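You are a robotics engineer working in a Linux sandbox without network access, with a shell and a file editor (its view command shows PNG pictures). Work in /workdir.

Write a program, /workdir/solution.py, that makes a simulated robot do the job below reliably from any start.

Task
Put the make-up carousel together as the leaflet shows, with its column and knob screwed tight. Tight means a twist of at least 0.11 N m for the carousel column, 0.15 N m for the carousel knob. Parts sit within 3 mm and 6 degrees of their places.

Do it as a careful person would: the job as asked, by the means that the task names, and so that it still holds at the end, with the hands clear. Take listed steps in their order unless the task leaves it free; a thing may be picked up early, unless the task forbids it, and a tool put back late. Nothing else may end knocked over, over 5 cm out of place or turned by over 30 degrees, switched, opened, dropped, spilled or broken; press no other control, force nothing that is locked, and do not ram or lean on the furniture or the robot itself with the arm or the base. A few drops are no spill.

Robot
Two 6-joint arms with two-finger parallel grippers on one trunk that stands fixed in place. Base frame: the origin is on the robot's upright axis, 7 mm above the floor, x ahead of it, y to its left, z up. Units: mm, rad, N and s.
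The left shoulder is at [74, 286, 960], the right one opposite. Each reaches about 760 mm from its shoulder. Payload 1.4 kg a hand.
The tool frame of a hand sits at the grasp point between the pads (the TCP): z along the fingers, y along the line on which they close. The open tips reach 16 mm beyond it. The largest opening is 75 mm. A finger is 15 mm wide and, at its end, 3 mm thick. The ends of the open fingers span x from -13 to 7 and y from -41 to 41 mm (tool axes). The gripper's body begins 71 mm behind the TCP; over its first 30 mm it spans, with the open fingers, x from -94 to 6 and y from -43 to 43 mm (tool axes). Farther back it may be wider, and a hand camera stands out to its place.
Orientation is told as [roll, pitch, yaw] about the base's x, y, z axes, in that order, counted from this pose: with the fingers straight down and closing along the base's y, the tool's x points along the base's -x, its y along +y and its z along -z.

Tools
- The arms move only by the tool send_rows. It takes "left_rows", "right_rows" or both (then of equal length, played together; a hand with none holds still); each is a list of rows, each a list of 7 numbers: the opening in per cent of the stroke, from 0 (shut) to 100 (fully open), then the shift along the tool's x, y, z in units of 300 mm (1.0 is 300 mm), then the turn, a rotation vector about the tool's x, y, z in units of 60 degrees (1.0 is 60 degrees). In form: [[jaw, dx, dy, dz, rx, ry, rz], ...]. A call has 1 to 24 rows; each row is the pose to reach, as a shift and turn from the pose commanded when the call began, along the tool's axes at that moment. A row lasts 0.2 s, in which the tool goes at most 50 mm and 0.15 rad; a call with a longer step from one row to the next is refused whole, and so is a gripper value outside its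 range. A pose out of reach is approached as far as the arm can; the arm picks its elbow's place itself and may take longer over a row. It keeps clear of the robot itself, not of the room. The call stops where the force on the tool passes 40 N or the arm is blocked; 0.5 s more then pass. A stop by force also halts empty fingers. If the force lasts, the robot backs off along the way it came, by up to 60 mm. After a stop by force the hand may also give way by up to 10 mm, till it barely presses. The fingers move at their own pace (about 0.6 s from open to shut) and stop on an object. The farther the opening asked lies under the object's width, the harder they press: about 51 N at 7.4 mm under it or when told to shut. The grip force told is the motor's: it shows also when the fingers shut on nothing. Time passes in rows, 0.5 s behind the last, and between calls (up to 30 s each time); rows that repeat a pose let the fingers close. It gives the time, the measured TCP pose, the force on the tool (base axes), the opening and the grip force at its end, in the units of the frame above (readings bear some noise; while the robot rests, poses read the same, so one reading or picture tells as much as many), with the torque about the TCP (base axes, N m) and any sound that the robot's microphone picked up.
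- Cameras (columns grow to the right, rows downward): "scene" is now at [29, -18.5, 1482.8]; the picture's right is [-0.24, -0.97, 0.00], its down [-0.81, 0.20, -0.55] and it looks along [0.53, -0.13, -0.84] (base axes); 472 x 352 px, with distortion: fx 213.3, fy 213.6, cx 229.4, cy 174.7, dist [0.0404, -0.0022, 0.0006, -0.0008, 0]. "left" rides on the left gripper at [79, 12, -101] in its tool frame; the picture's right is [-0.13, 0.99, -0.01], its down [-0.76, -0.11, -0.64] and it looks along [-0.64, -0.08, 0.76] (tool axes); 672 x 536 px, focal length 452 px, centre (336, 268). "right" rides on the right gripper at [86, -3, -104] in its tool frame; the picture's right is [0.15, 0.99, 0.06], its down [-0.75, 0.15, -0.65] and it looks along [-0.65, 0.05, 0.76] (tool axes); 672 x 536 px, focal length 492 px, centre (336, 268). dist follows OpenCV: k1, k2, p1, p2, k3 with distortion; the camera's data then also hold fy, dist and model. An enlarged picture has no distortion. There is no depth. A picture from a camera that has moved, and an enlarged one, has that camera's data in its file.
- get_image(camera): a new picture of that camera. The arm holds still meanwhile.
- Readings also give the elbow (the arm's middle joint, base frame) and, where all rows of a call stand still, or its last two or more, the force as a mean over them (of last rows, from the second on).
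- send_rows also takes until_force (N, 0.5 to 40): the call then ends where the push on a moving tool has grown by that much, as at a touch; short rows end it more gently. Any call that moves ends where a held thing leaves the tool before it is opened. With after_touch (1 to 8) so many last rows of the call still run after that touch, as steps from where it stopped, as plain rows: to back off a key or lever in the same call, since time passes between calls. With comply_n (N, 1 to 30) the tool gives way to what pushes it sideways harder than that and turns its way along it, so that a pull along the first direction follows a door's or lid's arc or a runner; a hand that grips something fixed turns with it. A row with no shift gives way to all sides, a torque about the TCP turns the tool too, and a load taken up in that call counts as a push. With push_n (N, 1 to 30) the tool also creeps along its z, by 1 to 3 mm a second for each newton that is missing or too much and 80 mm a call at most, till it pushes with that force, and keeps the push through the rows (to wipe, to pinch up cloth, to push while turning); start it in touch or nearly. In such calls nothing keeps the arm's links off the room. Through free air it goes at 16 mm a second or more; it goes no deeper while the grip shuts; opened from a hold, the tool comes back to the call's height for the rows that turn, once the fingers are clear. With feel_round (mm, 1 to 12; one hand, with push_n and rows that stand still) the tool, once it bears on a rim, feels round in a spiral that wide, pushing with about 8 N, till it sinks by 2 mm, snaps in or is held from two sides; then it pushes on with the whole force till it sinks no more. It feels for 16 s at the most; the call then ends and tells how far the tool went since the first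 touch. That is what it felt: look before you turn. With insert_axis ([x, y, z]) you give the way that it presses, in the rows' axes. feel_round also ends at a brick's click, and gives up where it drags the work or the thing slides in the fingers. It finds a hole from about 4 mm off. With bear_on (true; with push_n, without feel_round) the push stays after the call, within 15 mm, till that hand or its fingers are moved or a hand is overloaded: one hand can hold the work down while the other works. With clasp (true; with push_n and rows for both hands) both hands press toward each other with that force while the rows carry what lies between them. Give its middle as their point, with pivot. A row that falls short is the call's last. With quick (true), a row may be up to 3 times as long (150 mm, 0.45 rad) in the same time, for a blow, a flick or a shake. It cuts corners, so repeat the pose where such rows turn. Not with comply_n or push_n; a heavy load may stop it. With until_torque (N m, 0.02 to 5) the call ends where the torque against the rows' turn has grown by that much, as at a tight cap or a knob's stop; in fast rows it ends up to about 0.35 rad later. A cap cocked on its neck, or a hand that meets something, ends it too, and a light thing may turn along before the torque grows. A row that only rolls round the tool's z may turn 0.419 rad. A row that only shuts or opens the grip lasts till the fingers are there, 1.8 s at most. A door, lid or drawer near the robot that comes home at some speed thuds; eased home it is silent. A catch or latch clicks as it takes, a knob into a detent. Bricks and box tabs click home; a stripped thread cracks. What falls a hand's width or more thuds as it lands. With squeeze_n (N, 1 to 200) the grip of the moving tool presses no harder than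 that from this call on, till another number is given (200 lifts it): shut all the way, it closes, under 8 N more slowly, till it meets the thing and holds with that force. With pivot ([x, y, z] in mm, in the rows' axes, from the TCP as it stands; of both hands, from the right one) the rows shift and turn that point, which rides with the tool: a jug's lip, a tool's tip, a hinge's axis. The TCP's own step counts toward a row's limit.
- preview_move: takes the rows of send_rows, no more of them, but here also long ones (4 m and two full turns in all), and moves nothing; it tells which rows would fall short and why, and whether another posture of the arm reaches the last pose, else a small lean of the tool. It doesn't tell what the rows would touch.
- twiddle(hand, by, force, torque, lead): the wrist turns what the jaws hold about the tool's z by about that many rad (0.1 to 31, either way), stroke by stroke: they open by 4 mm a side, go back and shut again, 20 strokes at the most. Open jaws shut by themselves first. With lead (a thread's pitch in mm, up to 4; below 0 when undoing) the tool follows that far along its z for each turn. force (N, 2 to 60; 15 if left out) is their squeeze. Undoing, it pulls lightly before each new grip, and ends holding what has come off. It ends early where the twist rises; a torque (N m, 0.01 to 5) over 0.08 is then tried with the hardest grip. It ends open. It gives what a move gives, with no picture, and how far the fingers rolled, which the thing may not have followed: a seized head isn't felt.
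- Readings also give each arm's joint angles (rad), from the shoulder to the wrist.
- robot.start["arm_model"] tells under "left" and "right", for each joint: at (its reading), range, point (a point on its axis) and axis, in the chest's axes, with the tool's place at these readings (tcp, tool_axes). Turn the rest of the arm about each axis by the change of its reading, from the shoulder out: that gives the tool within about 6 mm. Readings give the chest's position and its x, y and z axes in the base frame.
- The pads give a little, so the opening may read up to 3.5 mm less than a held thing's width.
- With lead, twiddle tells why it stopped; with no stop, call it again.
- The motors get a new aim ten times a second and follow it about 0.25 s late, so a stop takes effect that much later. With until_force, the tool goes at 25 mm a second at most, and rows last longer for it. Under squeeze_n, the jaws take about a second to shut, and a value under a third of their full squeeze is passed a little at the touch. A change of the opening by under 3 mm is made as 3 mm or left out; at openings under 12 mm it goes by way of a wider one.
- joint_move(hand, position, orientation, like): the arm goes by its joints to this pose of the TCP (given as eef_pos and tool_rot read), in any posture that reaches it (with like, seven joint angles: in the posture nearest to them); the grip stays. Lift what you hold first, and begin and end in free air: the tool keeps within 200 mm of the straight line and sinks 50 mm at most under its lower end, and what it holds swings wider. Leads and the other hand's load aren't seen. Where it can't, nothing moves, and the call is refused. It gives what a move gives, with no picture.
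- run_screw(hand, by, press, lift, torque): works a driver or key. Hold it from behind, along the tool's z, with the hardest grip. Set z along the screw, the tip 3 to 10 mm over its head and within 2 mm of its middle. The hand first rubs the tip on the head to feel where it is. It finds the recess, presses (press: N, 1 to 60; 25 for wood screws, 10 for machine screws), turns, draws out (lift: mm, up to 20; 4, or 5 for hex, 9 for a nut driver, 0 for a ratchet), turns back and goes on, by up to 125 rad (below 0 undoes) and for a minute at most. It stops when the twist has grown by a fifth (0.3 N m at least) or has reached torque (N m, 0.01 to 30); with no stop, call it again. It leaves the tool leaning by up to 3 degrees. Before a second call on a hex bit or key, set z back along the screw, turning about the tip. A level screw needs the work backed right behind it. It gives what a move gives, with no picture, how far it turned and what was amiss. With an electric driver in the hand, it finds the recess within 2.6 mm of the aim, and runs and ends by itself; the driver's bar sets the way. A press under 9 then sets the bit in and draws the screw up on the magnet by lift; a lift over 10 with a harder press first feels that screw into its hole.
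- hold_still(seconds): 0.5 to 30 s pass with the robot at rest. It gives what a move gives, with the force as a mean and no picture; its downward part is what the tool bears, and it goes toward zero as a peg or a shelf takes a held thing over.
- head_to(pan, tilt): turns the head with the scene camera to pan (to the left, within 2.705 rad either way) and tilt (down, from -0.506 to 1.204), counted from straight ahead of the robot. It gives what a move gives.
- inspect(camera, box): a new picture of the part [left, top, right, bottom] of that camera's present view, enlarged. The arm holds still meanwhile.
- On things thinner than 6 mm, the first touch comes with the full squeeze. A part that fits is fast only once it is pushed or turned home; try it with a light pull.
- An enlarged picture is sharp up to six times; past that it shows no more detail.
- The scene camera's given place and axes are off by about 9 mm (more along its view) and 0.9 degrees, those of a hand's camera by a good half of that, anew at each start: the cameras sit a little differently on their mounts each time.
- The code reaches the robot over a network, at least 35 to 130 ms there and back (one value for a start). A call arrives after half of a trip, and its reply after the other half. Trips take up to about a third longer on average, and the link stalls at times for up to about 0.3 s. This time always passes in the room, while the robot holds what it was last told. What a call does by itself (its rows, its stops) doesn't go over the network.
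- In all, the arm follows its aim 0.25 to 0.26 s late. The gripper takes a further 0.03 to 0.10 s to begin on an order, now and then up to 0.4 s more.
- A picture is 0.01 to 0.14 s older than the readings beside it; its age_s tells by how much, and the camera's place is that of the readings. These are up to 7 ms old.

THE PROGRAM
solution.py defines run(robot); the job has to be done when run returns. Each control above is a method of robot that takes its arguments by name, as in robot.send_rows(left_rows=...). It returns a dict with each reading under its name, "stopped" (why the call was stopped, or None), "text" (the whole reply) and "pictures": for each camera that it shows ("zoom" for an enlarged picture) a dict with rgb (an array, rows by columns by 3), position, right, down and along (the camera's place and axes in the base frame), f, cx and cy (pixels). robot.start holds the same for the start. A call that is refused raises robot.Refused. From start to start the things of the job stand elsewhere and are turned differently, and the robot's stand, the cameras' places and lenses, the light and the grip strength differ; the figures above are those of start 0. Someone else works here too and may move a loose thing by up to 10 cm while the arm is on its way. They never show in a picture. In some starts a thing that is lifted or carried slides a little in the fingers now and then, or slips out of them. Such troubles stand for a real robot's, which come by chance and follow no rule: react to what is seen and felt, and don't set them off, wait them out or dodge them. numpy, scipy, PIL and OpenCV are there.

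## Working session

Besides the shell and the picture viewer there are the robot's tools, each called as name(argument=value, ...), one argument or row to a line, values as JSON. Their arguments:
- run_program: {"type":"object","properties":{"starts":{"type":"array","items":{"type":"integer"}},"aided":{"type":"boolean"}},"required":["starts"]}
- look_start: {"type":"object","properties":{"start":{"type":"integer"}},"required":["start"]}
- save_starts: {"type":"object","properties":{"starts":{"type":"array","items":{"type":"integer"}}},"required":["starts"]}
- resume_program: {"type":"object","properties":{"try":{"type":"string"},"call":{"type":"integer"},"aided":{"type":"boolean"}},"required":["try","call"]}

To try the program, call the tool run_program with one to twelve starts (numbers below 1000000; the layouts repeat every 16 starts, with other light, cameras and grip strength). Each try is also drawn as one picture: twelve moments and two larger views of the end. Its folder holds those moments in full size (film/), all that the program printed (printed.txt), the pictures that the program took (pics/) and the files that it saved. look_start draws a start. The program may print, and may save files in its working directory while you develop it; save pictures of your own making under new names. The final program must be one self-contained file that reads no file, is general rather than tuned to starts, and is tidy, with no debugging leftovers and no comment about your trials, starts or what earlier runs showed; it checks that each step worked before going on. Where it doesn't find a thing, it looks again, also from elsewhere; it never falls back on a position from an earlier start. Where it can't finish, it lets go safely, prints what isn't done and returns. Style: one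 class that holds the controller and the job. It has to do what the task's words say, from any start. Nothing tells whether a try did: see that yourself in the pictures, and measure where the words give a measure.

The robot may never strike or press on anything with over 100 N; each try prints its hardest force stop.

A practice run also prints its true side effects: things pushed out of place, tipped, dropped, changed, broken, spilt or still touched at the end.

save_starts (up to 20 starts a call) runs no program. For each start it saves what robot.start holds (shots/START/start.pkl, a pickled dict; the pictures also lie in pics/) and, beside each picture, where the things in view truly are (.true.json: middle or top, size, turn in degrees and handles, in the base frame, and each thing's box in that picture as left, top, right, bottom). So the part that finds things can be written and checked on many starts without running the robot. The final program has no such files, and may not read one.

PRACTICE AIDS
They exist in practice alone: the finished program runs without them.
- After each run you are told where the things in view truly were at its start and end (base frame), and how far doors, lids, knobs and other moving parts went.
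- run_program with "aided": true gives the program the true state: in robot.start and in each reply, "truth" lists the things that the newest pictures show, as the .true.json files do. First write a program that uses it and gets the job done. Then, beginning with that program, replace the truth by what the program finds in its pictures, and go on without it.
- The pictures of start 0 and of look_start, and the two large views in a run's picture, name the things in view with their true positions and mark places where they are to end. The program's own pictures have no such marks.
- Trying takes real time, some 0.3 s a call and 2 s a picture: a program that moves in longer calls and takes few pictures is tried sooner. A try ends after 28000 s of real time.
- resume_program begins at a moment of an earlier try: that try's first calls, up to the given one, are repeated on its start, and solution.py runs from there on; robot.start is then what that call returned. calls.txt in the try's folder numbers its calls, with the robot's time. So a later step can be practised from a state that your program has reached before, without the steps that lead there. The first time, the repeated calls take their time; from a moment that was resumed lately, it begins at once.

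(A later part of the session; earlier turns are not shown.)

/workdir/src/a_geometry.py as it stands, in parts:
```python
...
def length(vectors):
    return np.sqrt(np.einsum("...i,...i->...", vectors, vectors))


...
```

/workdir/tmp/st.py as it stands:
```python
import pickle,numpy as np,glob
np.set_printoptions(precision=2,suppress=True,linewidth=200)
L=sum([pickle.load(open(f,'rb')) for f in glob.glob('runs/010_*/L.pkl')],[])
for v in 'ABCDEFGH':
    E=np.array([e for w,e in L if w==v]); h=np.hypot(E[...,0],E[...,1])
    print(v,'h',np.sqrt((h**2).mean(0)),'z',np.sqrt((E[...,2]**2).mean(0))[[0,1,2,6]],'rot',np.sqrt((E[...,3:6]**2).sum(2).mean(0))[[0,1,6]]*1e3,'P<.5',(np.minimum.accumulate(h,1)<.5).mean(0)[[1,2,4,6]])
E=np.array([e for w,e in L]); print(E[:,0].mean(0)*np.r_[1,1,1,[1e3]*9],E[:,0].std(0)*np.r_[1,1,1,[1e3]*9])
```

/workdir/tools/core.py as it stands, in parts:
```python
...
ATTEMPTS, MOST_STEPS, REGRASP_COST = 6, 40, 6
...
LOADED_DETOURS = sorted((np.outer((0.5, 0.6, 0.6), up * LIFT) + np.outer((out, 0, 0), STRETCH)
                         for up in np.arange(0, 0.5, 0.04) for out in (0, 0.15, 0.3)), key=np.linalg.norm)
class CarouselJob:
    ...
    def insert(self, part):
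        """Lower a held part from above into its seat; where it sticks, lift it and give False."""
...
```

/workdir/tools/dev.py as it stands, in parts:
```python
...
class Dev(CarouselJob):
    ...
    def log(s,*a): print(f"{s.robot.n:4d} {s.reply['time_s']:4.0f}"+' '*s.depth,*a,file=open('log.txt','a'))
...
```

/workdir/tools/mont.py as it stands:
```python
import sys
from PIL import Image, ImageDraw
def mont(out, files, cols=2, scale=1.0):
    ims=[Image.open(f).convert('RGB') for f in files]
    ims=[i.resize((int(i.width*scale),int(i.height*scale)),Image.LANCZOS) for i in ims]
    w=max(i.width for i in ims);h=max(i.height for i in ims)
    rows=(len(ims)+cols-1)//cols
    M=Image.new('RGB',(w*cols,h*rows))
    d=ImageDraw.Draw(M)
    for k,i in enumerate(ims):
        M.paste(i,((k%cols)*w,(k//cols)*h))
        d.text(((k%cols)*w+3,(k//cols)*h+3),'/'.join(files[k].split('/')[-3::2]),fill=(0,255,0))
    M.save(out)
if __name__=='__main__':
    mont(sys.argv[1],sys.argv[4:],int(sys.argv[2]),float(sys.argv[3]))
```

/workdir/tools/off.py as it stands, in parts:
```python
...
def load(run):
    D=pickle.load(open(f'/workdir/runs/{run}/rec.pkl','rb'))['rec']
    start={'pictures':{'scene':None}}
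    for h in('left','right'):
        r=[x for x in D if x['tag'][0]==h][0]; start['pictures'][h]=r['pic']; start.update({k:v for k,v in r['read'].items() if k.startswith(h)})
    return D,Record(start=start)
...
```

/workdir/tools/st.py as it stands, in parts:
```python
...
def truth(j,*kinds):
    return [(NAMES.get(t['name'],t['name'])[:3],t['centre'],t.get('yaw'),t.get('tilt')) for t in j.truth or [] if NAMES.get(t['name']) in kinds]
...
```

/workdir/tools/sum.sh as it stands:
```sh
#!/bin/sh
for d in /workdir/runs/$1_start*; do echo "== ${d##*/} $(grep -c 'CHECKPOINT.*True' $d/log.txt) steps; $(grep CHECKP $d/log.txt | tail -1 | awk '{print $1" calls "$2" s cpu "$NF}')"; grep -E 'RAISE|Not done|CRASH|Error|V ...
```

run_program(
  starts=[50,57,60,61,62,63,64,65,66,67,68,69],
  aided=true,
)

```text
start 50: the program ran to its end; ended at 1433 s after 1092 calls; force stops 0; side effects: none; picture: runs/031_start50/film.png
truly, at the start (base frame, mm): carousel foot middle [461.0, -151.0, 767.0], turned 79.0 degrees; ball ring middle [481.0, -508.0, 749.0], turned 175.0 degrees; lower carousel tier middle [718.0, -5.0, 767.0], turned 172.0 degrees; carousel divider middle [430.0, -351.0, 775.0], turned 137.0 degrees; carousel divider middle [446.0, -392.0, 775.0], turned 163.0 degrees; carousel divider middle [420.0, -423.0, 775.0], turned 156.0 degrees; carousel divider middle [377.0, -434.0, 775.0], turned 146.0 degrees; carousel divider middle [383.0, -473.0, 775.0], turned 145.0 degrees; upper carousel tier middle [632.0, -348.0, 753.0], turned 124.0 degrees; brush cup middle [473.0, 228.0, 772.0], turned 115.0 degrees; brush cup middle [582.0, 19.0, 772.0], turned -142.0 degrees; brush cup middle [585.0, 204.0, 772.0], turned -152.0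 degrees; carousel column middle [558.0, 146.0, 758.0], turned 10.0 degrees; carousel knob middle [445.0, -25.0, 757.0], turned -133.0 degrees; divider holder middle [416.0, -415.0, 754.0], turned -122.0 degrees; boxed mascara middle [441.0, -576.0, 755.0], turned 1.0 degrees
truly, at the end (base frame, mm): lower carousel tier middle [441.0, -118.0, 790.0], turned -95.0 degrees; carousel divider middle [446.0, -66.0, 795.0], turned -95.0 degrees; carousel divider middle [437.0, -170.0, 795.0], turned -95.0 degrees; carousel divider middle [394.0, -140.0, 795.0], turned -155.0 degrees; carousel divider middle [398.0, -88.0, 795.0], turned 145.0 degrees; upper carousel tier middle [442.0, -118.0, 893.0], turned -156.0 degrees; brush cup middle [397.0, -113.0, 916.0], turned -4.0 degrees; brush cup middle [460.0, -159.0, 916.0], turned -90.0 degrees; brush cup middle [468.0, -81.0, 916.0], turned 124.0 degrees; carousel knob middle [441.0, -118.0, 913.0], turned -47.0 degrees; pink gift box right front ear middle [330.0, -747.0, 745.0], turned to -0.0 degrees (shut 90.0, open 0.0); boxed mascara middle [441.0, -576.0, 755.0], turned 1.0 degrees; divider holder middle [415.0, -416.0, 754.0], turned -122.0 degrees; pink gift box inner wall middle [451.0, -711.0, 745.0], turned to -0.0 degrees (shut 90.0, open 0.0); pink gift box right side middle [311.0, -853.0, 745.0], turned to 0.0 degrees (shut 90.0, open 0.0); pink gift box wall top middle [446.0, -739.0, 745.0], turned to -0.0 degrees (shut 90.0, open 0.0)
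truly, parts that move: pink gift box right front ear turns from 90 (shut) to 0 (open) degrees: -0 at the start, -0 to -0 on the way, -0 at the end; pink gift box inner wall turns from 90 (shut) to 0 (open) degrees: -0 at the start, -0 to -0 on the way, -0 at the end; pink gift box right side turns from 90 (shut) to 0 (open) degrees: 0 at the start, 0 to 0 on the way, 0 at the end; pink gift box wall top turns from 90 (shut) to 0 (open) degrees: -0 at the start, -0 to -0 on the way, -0 at the end

start 57: the program ran to its end; ended at 1454 s after 1054 calls; force stops 0; side effects: none; picture: runs/031_start57/film.png
truly, at the start (base frame, mm): carousel foot middle [554.0, -35.0, 761.0], turned -35.0 degrees; ball ring middle [368.0, 106.0, 742.0], turned 3.0 degrees; lower carousel tier middle [605.0, 216.0, 761.0], turned -175.0 degrees; carousel divider middle [361.0, -284.0, 770.0], turned -144.0 degrees; carousel divider middle [373.0, -315.0, 770.0], turned -151.0 degrees; carousel divider middle [409.0, -350.0, 770.0], turned 23.0 degrees; carousel divider middle [423.0, -382.0, 770.0], turned -157.0 degrees; carousel divider middle [430.0, -406.0, 770.0], turned -151.0 degrees; carousel divider middle [465.0, -430.0, 770.0], turned -172.0 degrees; upper carousel tier middle [600.0, -339.0, 747.0], turned -133.0 degrees; brush cup middle [366.0, 206.0, 767.0], turned 61.0 degrees; brush cup middle [441.0, 151.0, 767.0], turned -61.0 degrees; brush cup middle [417.0, 275.0, 767.0], turned -47.0 degrees; carousel column middle [371.0, -120.0, 752.0], turned 143.0 degrees; carousel knob middle [379.0, -45.0, 751.0], turned -145.0 degrees; divider holder middle [416.0, -366.0, 748.0], turned -67.0 degrees
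truly, at the end (base frame, mm): lower carousel tier middle [389.0, -126.0, 787.0], turned 146.0 degrees; carousel divider middle [342.0, -94.0, 792.0], turned 146.0 degrees; carousel divider middle [338.0, -150.0, 792.0], turned 26.0 degrees; carousel divider middle [385.0, -182.0, 792.0], turned -94.0 degrees; carousel divider middle [393.0, -69.0, 792.0], turned -94.0 degrees; upper carousel tier middle [389.0, -126.0, 897.0], turned -154.0 degrees; brush cup middle [410.0, -169.0, 922.0], turned 57.0 degrees; brush cup middle [416.0, -86.0, 922.0], turned -63.0 degrees; brush cup middle [340.0, -122.0, 922.0], turned -153.0 degrees; carousel knob middle [389.0, -126.0, 919.0], turned -71.0 degrees; boxed mascara middle [358.0, -578.0, 747.0], turned 52.0 degrees; bamboo tray middle [374.0, 670.0, 754.0], turned -48.0 degrees; pink gift box right front ear middle [358.0, -719.0, 738.0], turned to -0.0 degrees (shut 90.0, open 0.0); divider holder middle [416.0, -365.0, 748.0], turned -67.0 degrees; pink gift box inner wall middle [473.0, -668.0, 738.0], turned to -0.0 degrees (shut 90.0, open 0.0); pink gift box right side middle [352.0, -826.0, 738.0], turned to 0.0 degrees (shut 90.0, open 0.0)
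truly, parts that move: pink gift box right front ear turns from 90 (shut) to 0 (open) degrees: -0 at the start, -0 to -0 on the way, -0 at the end; pink gift box inner wall turns from 90 (shut) to 0 (open) degrees: -0 at the start, -0 to -0 on the way, -0 at the end; pink gift box right side turns from 90 (shut) to 0 (open) degrees: 0 at the start, 0 to 0 on the way, 0 at the end

start 60: the program ran to its end; ended at 1247 s after 929 calls; force stops 0; side effects: none; picture: runs/031_start60/film.png
truly, at the start (base frame, mm): carousel foot middle [561.0, -116.0, 759.0], turned -78.0 degrees; ball ring middle [674.0, -199.0, 740.0], turned 128.0 degrees; lower carousel tier middle [643.0, 121.0, 759.0], turned -8.0 degrees; carousel divider middle [431.0, -300.0, 768.0], turned -5.0 degrees; carousel divider middle [423.0, -344.0, 768.0], turned 176.0 degrees; carousel divider middle [428.0, -381.0, 768.0], turned 169.0 degrees; carousel divider middle [422.0, -400.0, 768.0], turned -6.0 degrees; carousel divider middle [423.0, -421.0, 768.0], turned 179.0 degrees; carousel divider middle [416.0, -467.0, 768.0], turned -5.0 degrees; upper carousel tier middle [594.0, -335.0, 745.0], turned 98.0 degrees; brush cup middle [431.0, 124.0, 765.0], turned -122.0 degrees; brush cup middle [572.0, 288.0, 765.0], turned 68.0 degrees; brush cup middle [477.0, 292.0, 765.0], turned -80.0 degrees; carousel column middle [445.0, 58.0, 750.0], turned 149.0 degrees; carousel knob middle [679.0, -91.0, 748.0], turned -143.0 degrees; divider holder middle [423.0, -383.0, 746.0], turned -95.0 degrees
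truly, at the end (base frame, mm): lower carousel tier middle [408.0, -113.0, 783.0], turned -35.0 degrees; carousel divider middle [359.0, -137.0, 788.0], turned -154.0 degrees; carousel divider middle [404.0, -168.0, 788.0], turned -95.0 degrees; carousel divider middle [364.0, -82.0, 788.0], turned -35.0 degrees; carousel divider middle [413.0, -59.0, 788.0], turned -94.0 degrees; upper carousel tier middle [408.0, -114.0, 890.0], turned 145.0 degrees; brush cup middle [382.0, -151.0, 913.0], turned 123.0 degrees; brush cup middle [454.0, -118.0, 913.0], turned -46.0 degrees; brush cup middle [387.0, -72.0, 913.0], turned -131.0 degrees; carousel knob middle [408.0, -113.0, 910.0], turned -37.0 degrees; pink gift box right front ear middle [308.0, -684.0, 736.0], turned to -0.0 degrees (shut 90.0, open 0.0); boxed mascara middle [402.0, -551.0, 745.0], turned -14.0 degrees; pink gift box right side middle [288.0, -789.0, 736.0], turned to 0.0 degrees (shut 90.0, open 0.0); pink gift box inner wall middle [428.0, -648.0, 736.0], turned to -0.0 degrees (shut 90.0, open 0.0); pink gift box wall top middle [423.0, -676.0, 736.0], turned to -0.0 degrees (shut 90.0, open 0.0); pink gift box front wall middle [418.0, -704.0, 736.0], turned to -0.0 degrees (shut 90.0, open 0.0)
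truly, parts that move: pink gift box right front ear turns from 90 (shut) to 0 (open) degrees: -0 at the start, -0 to -0 on the way, -0 at the end; pink gift box right side turns from 90 (shut) to 0 (open) degrees: 0 at the start, 0 to 0 on the way, 0 at the end; pink gift box inner wall turns from 90 (shut) to 0 (open) degrees: -0 at the start, -0 to -0 on the way, -0 at the end; pink gift box wall top turns from 90 (shut) to 0 (open) degrees: -0 at the start, -0 to -0 on the way, -0 at the end; pink gift box front wall turns from 90 (shut) to 0 (open) degrees: -0 at the start, -0 to -0 on the way, -0 at the end

start 61: the program ran to its end; ended at 1297 s after 1014 calls; force stops 0; side effects: none; picture: runs/031_start61/film.png
truly, at the start (base frame, mm): carousel foot middle [624.0, -129.0, 768.0], turned 154.0 degrees; ball ring middle [484.0, -98.0, 749.0], turned 78.0 degrees; lower carousel tier middle [664.0, 157.0, 768.0], turned 28.0 degrees; carousel divider middle [362.0, -252.0, 777.0], turned -4.0 degrees; carousel divider middle [352.0, -302.0, 777.0], turned 171.0 degrees; carousel divider middle [358.0, -336.0, 777.0], turned 169.0 degrees; carousel divider middle [355.0, -357.0, 777.0], turned 176.0 degrees; carousel divider middle [333.0, -379.0, 777.0], turned -179.0 degrees; carousel divider middle [350.0, -427.0, 777.0], turned -4.0 degrees; upper carousel tier middle [568.0, -357.0, 753.0], turned -29.0 degrees; brush cup middle [518.0, 5.0, 774.0], turned -75.0 degrees; brush cup middle [411.0, 163.0, 774.0], turned -144.0 degrees; brush cup middle [464.0, 221.0, 774.0], turned -86.0 degrees; carousel column middle [429.0, -190.0, 759.0], turned 0.0 degrees; carousel knob middle [435.0, 289.0, 757.0], turned 142.0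 degrees; divider holder middle [356.0, -340.0, 754.0], turned -94.0 degrees
truly, at the end (base frame, mm): lower carousel tier middle [413.0, -127.0, 794.0], turned 26.0 degrees; carousel divider middle [409.0, -183.0, 799.0], turned -94.0 degrees; carousel divider middle [362.0, -152.0, 799.0], turned -154.0 degrees; carousel divider middle [416.0, -70.0, 799.0], turned -93.0 degrees; carousel divider middle [366.0, -95.0, 799.0], turned 146.0 degrees; upper carousel tier middle [414.0, -127.0, 904.0], turned 26.0 degrees; brush cup middle [387.0, -167.0, 929.0], turned -6.0 degrees; brush cup middle [462.0, -131.0, 929.0], turned 167.0 degrees; brush cup middle [392.0, -83.0, 929.0], turned 165.0 degrees; carousel knob middle [413.0, -127.0, 926.0], turned 86.0 degrees; pink gift box right front ear middle [314.0, -687.0, 745.0], turned to -0.0 degrees (shut 90.0, open 0.0); boxed mascara middle [407.0, -516.0, 753.0], turned -25.0 degrees; pink gift box right side middle [296.0, -793.0, 745.0], turned to 0.0 degrees (shut 90.0, open 0.0); divider holder middle [356.0, -339.0, 754.0], turned -94.0 degrees; pink gift box inner wall middle [434.0, -649.0, 745.0], turned to -0.0 degrees (shut 90.0, open 0.0); pink gift box wall top middle [429.0, -677.0, 745.0], turned to -0.0 degrees (shut 90.0, open 0.0)
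truly, parts that move: pink gift box right front ear turns from 90 (shut) to 0 (open) degrees: -0 at the start, -0 to -0 on the way, -0 at the end; pink gift box right side turns from 90 (shut) to 0 (open) degrees: 0 at the start, 0 to 0 on the way, 0 at the end; pink gift box inner wall turns from 90 (shut) to 0 (open) degrees: -0 at the start, -0 to -0 on the way, -0 at the end; pink gift box wall top turns from 90 (shut) to 0 (open) degrees: -0 at the start, -0 to -0 on the way, -0 at the end

start 62: the program ran to its end; ended at 1771 s after 1248 calls; force stops 0; side effects: none; picture: runs/031_start62/film.png
truly, at the start (base frame, mm): carousel foot middle [560.0, 164.0, 753.0], turned -12.0 degrees; ball ring middle [477.0, 16.0, 736.0], turned 5.0 degrees; lower carousel tier middle [498.0, 441.0, 753.0], turned 95.0 degrees; carousel divider middle [486.0, -101.0, 761.0], turned -148.0 degrees; carousel divider middle [498.0, -127.0, 761.0], turned -145.0 degrees; carousel divider middle [487.0, -170.0, 761.0], turned -149.0 degrees; carousel divider middle [527.0, -206.0, 761.0], turned -149.0 degrees; carousel divider middle [548.0, -235.0, 761.0], turned -155.0 degrees; carousel divider middle [564.0, -249.0, 761.0], turned 32.0 degrees; upper carousel tier middle [679.0, -76.0, 740.0], turned 170.0 degrees; brush cup middle [361.0, 213.0, 759.0], turned 153.0 degrees; brush cup middle [297.0, 353.0, 759.0], turned 172.0 degrees; brush cup middle [338.0, 454.0, 759.0], turned -16.0 degrees; carousel column middle [392.0, -45.0, 743.0], turned -164.0 degrees; carousel knob middle [563.0, 284.0, 743.0], turned 167.0 degrees; pink gift box right front ear middle [579.0, -509.0, 732.0], turned to -0.0 degrees (shut 90.0, open 0.0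)
truly, at the end (base frame, mm): lower carousel tier middle [417.0, 94.0, 776.0], turned 86.0 degrees; carousel divider middle [371.0, 72.0, 781.0], turned -154.0 degrees; carousel divider middle [459.0, 65.0, 781.0], turned 146.0 degrees; carousel divider middle [374.0, 123.0, 781.0], turned -34.0 degrees; carousel divider middle [420.0, 146.0, 781.0], turned -94.0 degrees; carousel divider middle [463.0, 117.0, 781.0], turned -154.0 degrees; carousel divider middle [413.0, 43.0, 781.0], turned 86.0 degrees; upper carousel tier middle [416.0, 94.0, 877.0], turned -95.0 degrees; brush cup middle [460.0, 89.0, 900.0], turned -49.0 degrees; brush cup middle [398.0, 133.0, 900.0], turned -74.0 degrees; brush cup middle [391.0, 57.0, 900.0], turned -146.0 degrees; carousel knob middle [417.0, 94.0, 896.0], turned 157.0 degrees; bamboo tray middle [182.0, 823.0, 747.0], turned -31.0 degrees
truly, parts that move: pink gift box right front ear turns from 90 (shut) to 0 (open) degrees: -0 at the start, -0 to -0 on the way, -0 at the end

start 63: the program ran to its end; ended at 1346 s after 1029 calls; force stops 0; side effects: none; picture: runs/031_start63/film.png
truly, at the start (base frame, mm): carousel foot middle [569.0, -68.0, 771.0], turned 163.0 degrees; ball ring middle [341.0, -261.0, 753.0], turned 75.0 degrees; lower carousel tier middle [629.0, 177.0, 771.0], turned 3.0 degrees; carousel divider middle [435.0, -290.0, 780.0], turned -19.0 degrees; carousel divider middle [440.0, -312.0, 780.0], turned 156.0 degrees; carousel divider middle [409.0, -362.0, 780.0], turned 165.0 degrees; carousel divider middle [396.0, -375.0, 780.0], turned 163.0 degrees; carousel divider middle [373.0, -426.0, 780.0], turned 166.0 degrees; carousel divider middle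 [380.0, -448.0, 780.0], turned -19.0 degrees; upper carousel tier middle [578.0, -357.0, 757.0], turned -157.0 degrees; brush cup middle [505.0, 308.0, 777.0], turned 57.0 degrees; brush cup middle [431.0, 55.0, 777.0], turned 111.0 degrees; brush cup middle [591.0, 56.0, 777.0], turned -34.0 degrees; carousel column middle [532.0, -178.0, 762.0], turned 160.0 degrees; carousel knob middle [400.0, -58.0, 761.0], turned 13.0 degrees; boxed mascara middle [364.0, -522.0, 757.0], turned -29.0 degrees
truly, at the end (base frame, mm): lower carousel tier middle [408.0, -142.0, 796.0], turned -34.0 degrees; carousel divider middle [359.0, -166.0, 801.0], turned 27.0 degrees; carousel divider middle [411.0, -88.0, 801.0], turned -93.0 degrees; carousel divider middle [363.0, -112.0, 801.0], turned 146.0 degrees; carousel divider middle [404.0, -196.0, 801.0], turned -94.0 degrees; upper carousel tier middle [407.0, -142.0, 901.0], turned -153.0 degrees; brush cup middle [433.0, -103.0, 925.0], turned 54.0 degrees; brush cup middle [428.0, -184.0, 925.0], turned -53.0 degrees; brush cup middle [360.0, -139.0, 925.0], turned -29.0 degrees; carousel knob middle [408.0, -142.0, 922.0], turned 78.0 degrees; pink gift box right front ear middle [301.0, -648.0, 749.0], turned to -0.0 degrees (shut 90.0, open 0.0); boxed mascara middle [364.0, -522.0, 757.0], turned -29.0 degrees; pink gift box right side middle [279.0, -754.0, 749.0], turned to 0.0 degrees (shut 90.0, open 0.0); pink gift box inner wall middle [422.0, -616.0, 749.0], turned to -0.0 degrees (shut 90.0, open 0.0); pink gift box wall top middle [416.0, -643.0, 749.0], turned to -0.0 degrees (shut 90.0, open 0.0); pink gift box front wall middle [410.0, -672.0, 749.0], turned to -0.0 degrees (shut 90.0, open 0.0)
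truly, parts that move: pink gift box right front ear turns from 90 (shut) to 0 (open) degrees: -0 at the start, -0 to -0 on the way, -0 at the end; pink gift box right side turns from 90 (shut) to 0 (open) degrees: 0 at the start, 0 to 0 on the way, 0 at the end; pink gift box inner wall turns from 90 (shut) to 0 (open) degrees: -0 at the start, -0 to -0 on the way, -0 at the end; pink gift box wall top turns from 90 (shut) to 0 (open) degrees: -0 at the start, -0 to -0 on the way, -0 at the end; pink gift box front wall turns from 90 (shut) to 0 (open) degrees: -0 at the start, -0 to -0 on the way, -0 at the end

start 64: the program ran to its end; ended at 1509 s after 1204 calls; force stops 0; side effects: none; picture: runs/031_start64/film.png
truly, at the start (base frame, mm): carousel foot middle [601.0, -100.0, 759.0], turned -175.0 degrees; ball ring middle [451.0, -197.0, 739.0], turned 116.0 degrees; lower carousel tier middle [639.0, 126.0, 759.0], turned 135.0 degrees; carousel divider middle [396.0, -267.0, 769.0], turned 165.0 degrees; carousel divider middle [401.0, -326.0, 769.0], turned 161.0 degrees; carousel divider middle [392.0, -351.0, 769.0], turned 167.0 degrees; carousel divider middle [390.0, -373.0, 769.0], turned 159.0 degrees; carousel divider middle [375.0, -421.0, 769.0], turned 167.0 degrees; carousel divider middle [368.0, -445.0, 769.0], turned 158.0 degrees; upper carousel tier middle [632.0, -409.0, 744.0], turned -130.0 degrees; brush cup middle [476.0, -48.0, 765.0], turned -19.0 degrees; brush cup middle [422.0, 77.0, 765.0], turned -4.0 degrees; brush cup middle [440.0, 255.0, 765.0], turned -122.0 degrees; carousel column middle [598.0, -259.0, 749.0], turned -162.0 degrees; carousel knob middle [423.0, 18.0, 748.0], turned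 19.0 degrees; divider holder middle [388.0, -368.0, 745.0], turned -103.0 degrees
truly, at the end (base frame, mm): lower carousel tier middle [433.0, -117.0, 786.0], turned 147.0 degrees; carousel divider middle [430.0, -176.0, 791.0], turned -93.0 degrees; carousel divider middle [437.0, -58.0, 791.0], turned -93.0 degrees; carousel divider middle [486.0, -90.0, 791.0], turned 27.0 degrees; carousel divider middle [384.0, -85.0, 791.0], turned 147.0 degrees; carousel divider middle [381.0, -144.0, 791.0], turned -153.0 degrees; upper carousel tier middle [434.0, -117.0, 901.0], turned -93.0 degrees; brush cup middle [484.0, -120.0, 926.0], turned 0.0 degrees; brush cup middle [406.0, -160.0, 926.0], turned -19.0 degrees; brush cup middle [410.0, -73.0, 926.0], turned -109.0 degrees; carousel knob middle [433.0, -117.0, 923.0], turned 97.0 degrees; pink gift box right front ear middle [362.0, -744.0, 735.0], turned to -0.0 degrees (shut 90.0, open 0.0); boxed mascara middle [450.0, -611.0, 743.0], turned -6.0 degrees; bamboo tray middle [447.0, 643.0, 749.0], turned -51.0 degrees; divider holder middle [387.0, -368.0, 745.0], turned -103.0 degrees; pink gift box inner wall middle [479.0, -698.0, 735.0], turned to -0.0 degrees (shut 90.0, open 0.0)
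truly, parts that move: pink gift box right front ear turns from 90 (shut) to 0 (open) degrees: -0 at the start, -0 to -0 on the way, -0 at the end; pink gift box inner wall turns from 90 (shut) to 0 (open) degrees: -0 at the start, -0 to -0 on the way, -0 at the end

start 65: the program ran to its end; ended at 1954 s after 1583 calls; force stops 0; side effects: none; picture: runs/031_start65/film.png
truly, at the start (base frame, mm): carousel foot middle [661.0, -243.0, 761.0], turned -126.0 degrees; ball ring middle [475.0, -212.0, 741.0], turned -7.0 degrees; lower carousel tier middle [736.0, -22.0, 761.0], turned -45.0 degrees; carousel divider middle [394.0, -397.0, 771.0], turned 18.0 degrees; carousel divider middle [405.0, -432.0, 771.0], turned 18.0 degrees; carousel divider middle [416.0, -466.0, 771.0], turned 18.0 degrees; carousel divider middle [424.0, -486.0, 771.0], turned -155.0 degrees; carousel divider middle [449.0, -547.0, 771.0], turned -167.0 degrees; carousel divider middle [461.0, -580.0, 771.0], turned -150.0 degrees; upper carousel tier middle [661.0, -488.0, 746.0], turned 175.0 degrees; brush cup middle [495.0, -18.0, 767.0], turned 115.0 degrees; brush cup middle [552.0, 4.0, 767.0], turned 70.0 degrees; brush cup middle [538.0, 95.0, 767.0], turned -62.0 degrees; carousel column middle [471.0, -89.0, 751.0], turned 121.0 degrees; carousel knob middle [582.0, 145.0, 750.0], turned 128.0 degrees; divider holder middle [422.0, -484.0, 747.0], turned -72.0 degrees
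truly, at the end (base frame, mm): lower carousel tier middle [488.0, -65.0, 788.0], turned -33.0 degrees; carousel divider middle [438.0, -33.0, 793.0], turned -33.0 degrees; carousel divider middle [491.0, -6.0, 793.0], turned 88.0 degrees; carousel divider middle [485.0, -124.0, 793.0], turned -93.0 degrees; carousel divider middle [435.0, -92.0, 793.0], turned -153.0 degrees; upper carousel tier middle [487.0, -65.0, 903.0], turned -93.0 degrees; brush cup middle [459.0, -107.0, 929.0], turned -97.0 degrees; brush cup middle [536.0, -68.0, 929.0], turned 80.0 degrees; brush cup middle [464.0, -21.0, 929.0], turned -11.0 degrees; carousel knob middle [488.0, -65.0, 925.0], turned 45.0 degrees; boxed mascara middle [401.0, -634.0, 746.0], turned -38.0 degrees; divider holder middle [421.0, -482.0, 747.0], turned -72.0 degrees; pink gift box right front ear middle [305.0, -798.0, 737.0], turned to -0.0 degrees (shut 90.0, open 0.0); pink gift box inner wall middle [427.0, -769.0, 737.0], turned to -0.0 degrees (shut 90.0, open 0.0); pink gift box wall top middle [420.0, -796.0, 737.0], turned to -0.0 degrees (shut 90.0, open 0.0); pink gift box right side middle [280.0, -903.0, 737.0], turned to 0.0 degrees (shut 90.0, open 0.0)
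truly, parts that move: pink gift box right front ear turns from 90 (shut) to 0 (open) degrees: -0 at the start, -0 to -0 on the way, -0 at the end; pink gift box inner wall turns from 90 (shut) to 0 (open) degrees: -0 at the start, -0 to -0 on the way, -0 at the end; pink gift box wall top turns from 90 (shut) to 0 (open) degrees: -0 at the start, -0 to -0 on the way, -0 at the end; pink gift box right side turns from 90 (shut) to 0 (open) degrees: 0 at the start, 0 to 0 on the way, 0 at the end

start 66: the program ran to its end; ended at 462 s after 286 calls; force stops 0; side effects: none; picture: runs/031_start66/film.png
truly, at the start (base frame, mm): carousel foot middle [461.0, -151.0, 767.0], turned 79.0 degrees; ball ring middle [481.0, -508.0, 749.0], turned 175.0 degrees; lower carousel tier middle [718.0, -5.0, 767.0], turned 172.0 degrees; carousel divider middle [446.0, -392.0, 775.0], turned 163.0 degrees; carousel divider middle [420.0, -423.0, 775.0], turned 156.0 degrees; carousel divider middle [377.0, -434.0, 775.0], turned 146.0 degrees; carousel divider middle [383.0, -473.0, 775.0], turned 145.0 degrees; upper carousel tier middle [632.0, -348.0, 753.0], turned 124.0 degrees; brush cup middle [473.0, 228.0, 772.0], turned 115.0 degrees; brush cup middle [582.0, 19.0, 772.0], turned -142.0 degrees; brush cup middle [585.0, 204.0, 772.0], turned -152.0 degrees; carousel column middle [558.0, 146.0, 758.0], turned 10.0 degrees; carousel knob middle [445.0, -25.0, 757.0], turned -133.0 degrees; divider holder middle [416.0, -415.0, 754.0], turned -122.0 degrees; boxed mascara middle [441.0, -576.0, 755.0], turned 1.0 degrees; pink gift box right front ear middle [330.0, -747.0, 745.0], turned to -0.0 degrees (shut 90.0, open 0.0)
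truly, at the end (base frame, mm): carousel foot middle [445.0, -99.0, 767.0], turned 79.0 degrees; ball ring middle [450.0, -119.0, 778.0], turned 129.0 degrees; lower carousel tier middle [718.0, -5.0, 767.0], turned 172.0 degrees; carousel divider middle [446.0, -392.0, 775.0], turned 163.0 degrees; carousel divider middle [420.0, -423.0, 775.0], turned 156.0 degrees; carousel divider middle [377.0, -434.0, 775.0], turned 146.0 degrees; carousel divider middle [383.0, -473.0, 775.0], turned 145.0 degrees; upper carousel tier middle [632.0, -348.0, 753.0], turned 124.0 degrees; brush cup middle [473.0, 228.0, 772.0], turned 115.0 degrees; brush cup middle [582.0, 19.0, 772.0], turned -142.0 degrees; brush cup middle [585.0, 204.0, 772.0], turned -152.0 degrees; carousel column middle [558.0, 146.0, 758.0], turned 10.0 degrees; carousel knob middle [457.0, -273.0, 757.0], turned 137.0 degrees; pink gift box right front ear middle [330.0, -747.0, 745.0], turned to -0.0 degrees (shut 90.0, open 0.0); boxed mascara middle [441.0, -576.0, 755.0], turned 1.0 degrees; divider holder middle [416.0, -415.0, 754.0], turned -122.0 degrees
truly, parts that move: pink gift box right front ear turns from 90 (shut) to 0 (open) degrees: -0 at the start, -0 to -0 on the way, -0 at the end; pink gift box inner wall turns from 90 (shut) to 0 (open) degrees: -0 at the start, -0 to -0 on the way, -0 at the end

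start 67: the program ran to its end; ended at 1427 s after 1073 calls; force stops 0; side effects: none; picture: runs/031_start67/film.png
truly, at the start (base frame, mm): carousel foot middle [509.0, -73.0, 769.0], turned 44.0 degrees; ball ring middle [504.0, -256.0, 751.0], turned -180.0 degrees; lower carousel tier middle [590.0, 285.0, 769.0], turned -83.0 degrees; carousel divider middle [364.0, -214.0, 778.0], turned 0.0 degrees; carousel divider middle [378.0, -235.0, 778.0], turned -179.0 degrees; carousel divider middle [360.0, -260.0, 778.0], turned -177.0 degrees; carousel divider middle [361.0, -286.0, 778.0], turned -5.0 degrees; carousel divider middle [368.0, -344.0, 778.0], turned -177.0 degrees; carousel divider middle [372.0, -379.0, 778.0], turned 172.0 degrees; upper carousel tier middle [708.0, -316.0, 755.0], turned -25.0 degrees; brush cup middle [374.0, 274.0, 775.0], turned 3.0 degrees; brush cup middle [450.0, 119.0, 775.0], turned 42.0 degrees; brush cup middle [439.0, 359.0, 775.0], turned -117.0 degrees; carousel column middle [693.0, 6.0, 760.0], turned 86.0 degrees; carousel knob middle [392.0, 96.0, 759.0], turned -12.0 degrees; divider holder middle [379.0, -284.0, 756.0], turned -89.0 degrees
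truly, at the end (base frame, mm): lower carousel tier middle [410.0, -71.0, 793.0], turned -155.0 degrees; carousel divider middle [415.0, -18.0, 798.0], turned -95.0 degrees; carousel divider middle [405.0, -126.0, 798.0], turned 85.0 degrees; carousel divider middle [360.0, -94.0, 798.0], turned -155.0 degrees; carousel divider middle [366.0, -41.0, 798.0], turned 145.0 degrees; upper carousel tier middle [409.0, -72.0, 897.0], turned 85.0 degrees; brush cup middle [364.0, -68.0, 921.0], turned 89.0 degrees; brush cup middle [436.0, -35.0, 921.0], turned 82.0 degrees; brush cup middle [428.0, -113.0, 921.0], turned 88.0 degrees; carousel knob middle [410.0, -71.0, 918.0], turned -98.0 degrees; pink gift box right front ear middle [370.0, -637.0, 747.0], turned to -0.0 degrees (shut 90.0, open 0.0); boxed mascara middle [434.0, -462.0, 756.0], turned -32.0 degrees; pink gift box right side middle [361.0, -744.0, 747.0], turned to 0.0 degrees (shut 90.0, open 0.0); bamboo tray middle [417.0, 752.0, 763.0], turned -49.0 degrees; pink gift box inner wall middle [485.0, -588.0, 747.0], turned to -0.0 degrees (shut 90.0, open 0.0); pink gift box wall top middle [483.0, -616.0, 747.0], turned to -0.0 degrees (shut 90.0, open 0.0)
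truly, parts that move: pink gift box right front ear turns from 90 (shut) to 0 (open) degrees: -0 at the start, -0 to -0 on the way, -0 at the end; pink gift box right side turns from 90 (shut) to 0 (open) degrees: 0 at the start, 0 to 0 on the way, 0 at the end; pink gift box inner wall turns from 90 (shut) to 0 (open) degrees: -0 at the start, -0 to -0 on the way, -0 at the end; pink gift box wall top turns from 90 (shut) to 0 (open) degrees: -0 at the start, -0 to -0 on the way, -0 at the end

start 68: the program ran to its end; ended at 1323 s after 1041 calls; force stops 0; side effects: none; picture: runs/031_start68/film.png
truly, at the start (base frame, mm): carousel foot middle [605.0, 53.0, 755.0], turned 85.0 degrees; ball ring middle [435.0, 123.0, 737.0], turned 119.0 degrees; lower carousel tier middle [562.0, 310.0, 755.0], turned -38.0 degrees; carousel divider middle [463.0, -171.0, 764.0], turned -159.0 degrees; carousel divider middle [486.0, -205.0, 764.0], turned -154.0 degrees; carousel divider middle [502.0, -230.0, 764.0], turned -157.0 degrees; carousel divider middle [510.0, -258.0, 764.0], turned -162.0 degrees; carousel divider middle [505.0, -302.0, 764.0], turned -164.0 degrees; carousel divider middle [530.0, -325.0, 764.0], turned -163.0 degrees; upper carousel tier middle [732.0, -175.0, 742.0], turned -132.0 degrees; brush cup middle [415.0, 202.0, 761.0], turned 166.0 degrees; brush cup middle [359.0, 390.0, 761.0], turned -112.0 degrees; brush cup middle [370.0, 458.0, 761.0], turned -2.0 degrees; carousel column middle [429.0, -78.0, 746.0], turned -11.0 degrees; carousel knob middle [432.0, 59.0, 745.0], turned -97.0 degrees; pink gift box right front ear middle [526.0, -538.0, 733.0], turned to -0.0 degrees (shut 90.0, open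 0.0)
truly, at the end (base frame, mm): lower carousel tier middle [456.0, -30.0, 780.0], turned -94.0 degrees; carousel divider middle [412.0, 0.0, 784.0], turned 146.0 degrees; carousel divider middle [408.0, -54.0, 784.0], turned -154.0 degrees; carousel divider middle [453.0, -84.0, 784.0], turned -94.0 degrees; carousel divider middle [460.0, 23.0, 784.0], turned -93.0 degrees; upper carousel tier middle [457.0, -31.0, 884.0], turned -34.0 degrees; brush cup middle [482.0, 8.0, 908.0], turned -170.0 degrees; brush cup middle [411.0, -26.0, 908.0], turned -87.0 degrees; brush cup middle [476.0, -72.0, 908.0], turned -42.0 degrees; carousel knob middle [456.0, -30.0, 904.0], turned 86.0 degrees; bamboo tray middle [284.0, 830.0, 749.0], turned -37.0 degrees; pink gift box right front ear middle [526.0, -538.0, 733.0], turned to -0.0 degrees (shut 90.0, open 0.0)
truly, parts that move: pink gift box right front ear turns from 90 (shut) to 0 (open) degrees: -0 at the start, -0 to -0 on the way, -0 at the end

start 69: the program ran to its end; ended at 1397 s after 1040 calls; force stops 0; side effects: none; picture: runs/031_start69/film.png
truly, at the start (base frame, mm): carousel foot middle [524.0, 145.0, 764.0], turned -95.0 degrees; ball ring middle [410.0, 78.0, 745.0], turned -147.0 degrees; lower carousel tier middle [571.0, 388.0, 764.0], turned 5.0 degrees; carousel divider middle [444.0, -117.0, 773.0], turned 9.0 degrees; carousel divider middle [437.0, -163.0, 773.0], turned 178.0 degrees; carousel divider middle [455.0, -185.0, 773.0], turned -171.0 degrees; carousel divider middle [437.0, -206.0, 773.0], turned -178.0 degrees; carousel divider middle [465.0, -252.0, 773.0], turned -171.0 degrees; carousel divider middle [446.0, -271.0, 773.0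], turned -172.0 degrees; upper carousel tier middle [644.0, -82.0, 750.0], turned 176.0 degrees; brush cup middle [695.0, 95.0, 770.0], turned 24.0 degrees; brush cup middle [371.0, 197.0, 770.0], turned -68.0 degrees; brush cup middle [416.0, 265.0, 770.0], turned -59.0 degrees; carousel column middle [682.0, 214.0, 755.0], turned 141.0 degrees; carousel knob middle [516.0, -42.0, 754.0], turned 7.0 degrees; pink gift box right front ear middle [539.0, -543.0, 741.0], turned to -0.0 degrees (shut 90.0, open 0.0)
truly, at the end (base frame, mm): lower carousel tier middle [433.0, 60.0, 789.0], turned 26.0 degrees; carousel divider middle [387.0, 90.0, 794.0], turned -33.0 degrees; carousel divider middle [437.0, 115.0, 794.0], turned -94.0 degrees; carousel divider middle [383.0, 35.0, 794.0], turned -154.0 degrees; carousel divider middle [430.0, 4.0, 794.0], turned -93.0 degrees; upper carousel tier middle [434.0, 60.0, 898.0], turned -154.0 degrees; brush cup middle [454.0, 17.0, 922.0], turned -25.0 degrees; brush cup middle [386.0, 63.0, 922.0], turned -149.0 degrees; brush cup middle [460.0, 98.0, 922.0], turned 13.0 degrees; carousel knob middle [433.0, 60.0, 919.0], turned -15.0 degrees; bamboo tray middle [242.0, 814.0, 757.0], turned -35.0 degrees; pink gift box right front ear middle [539.0, -543.0, 741.0], turned to -0.0 degrees (shut 90.0, open 0.0)
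truly, parts that move: pink gift box right front ear turns from 90 (shut) to 0 (open) degrees: -0 at the start, -0 to -0 on the way, -0 at the end
```

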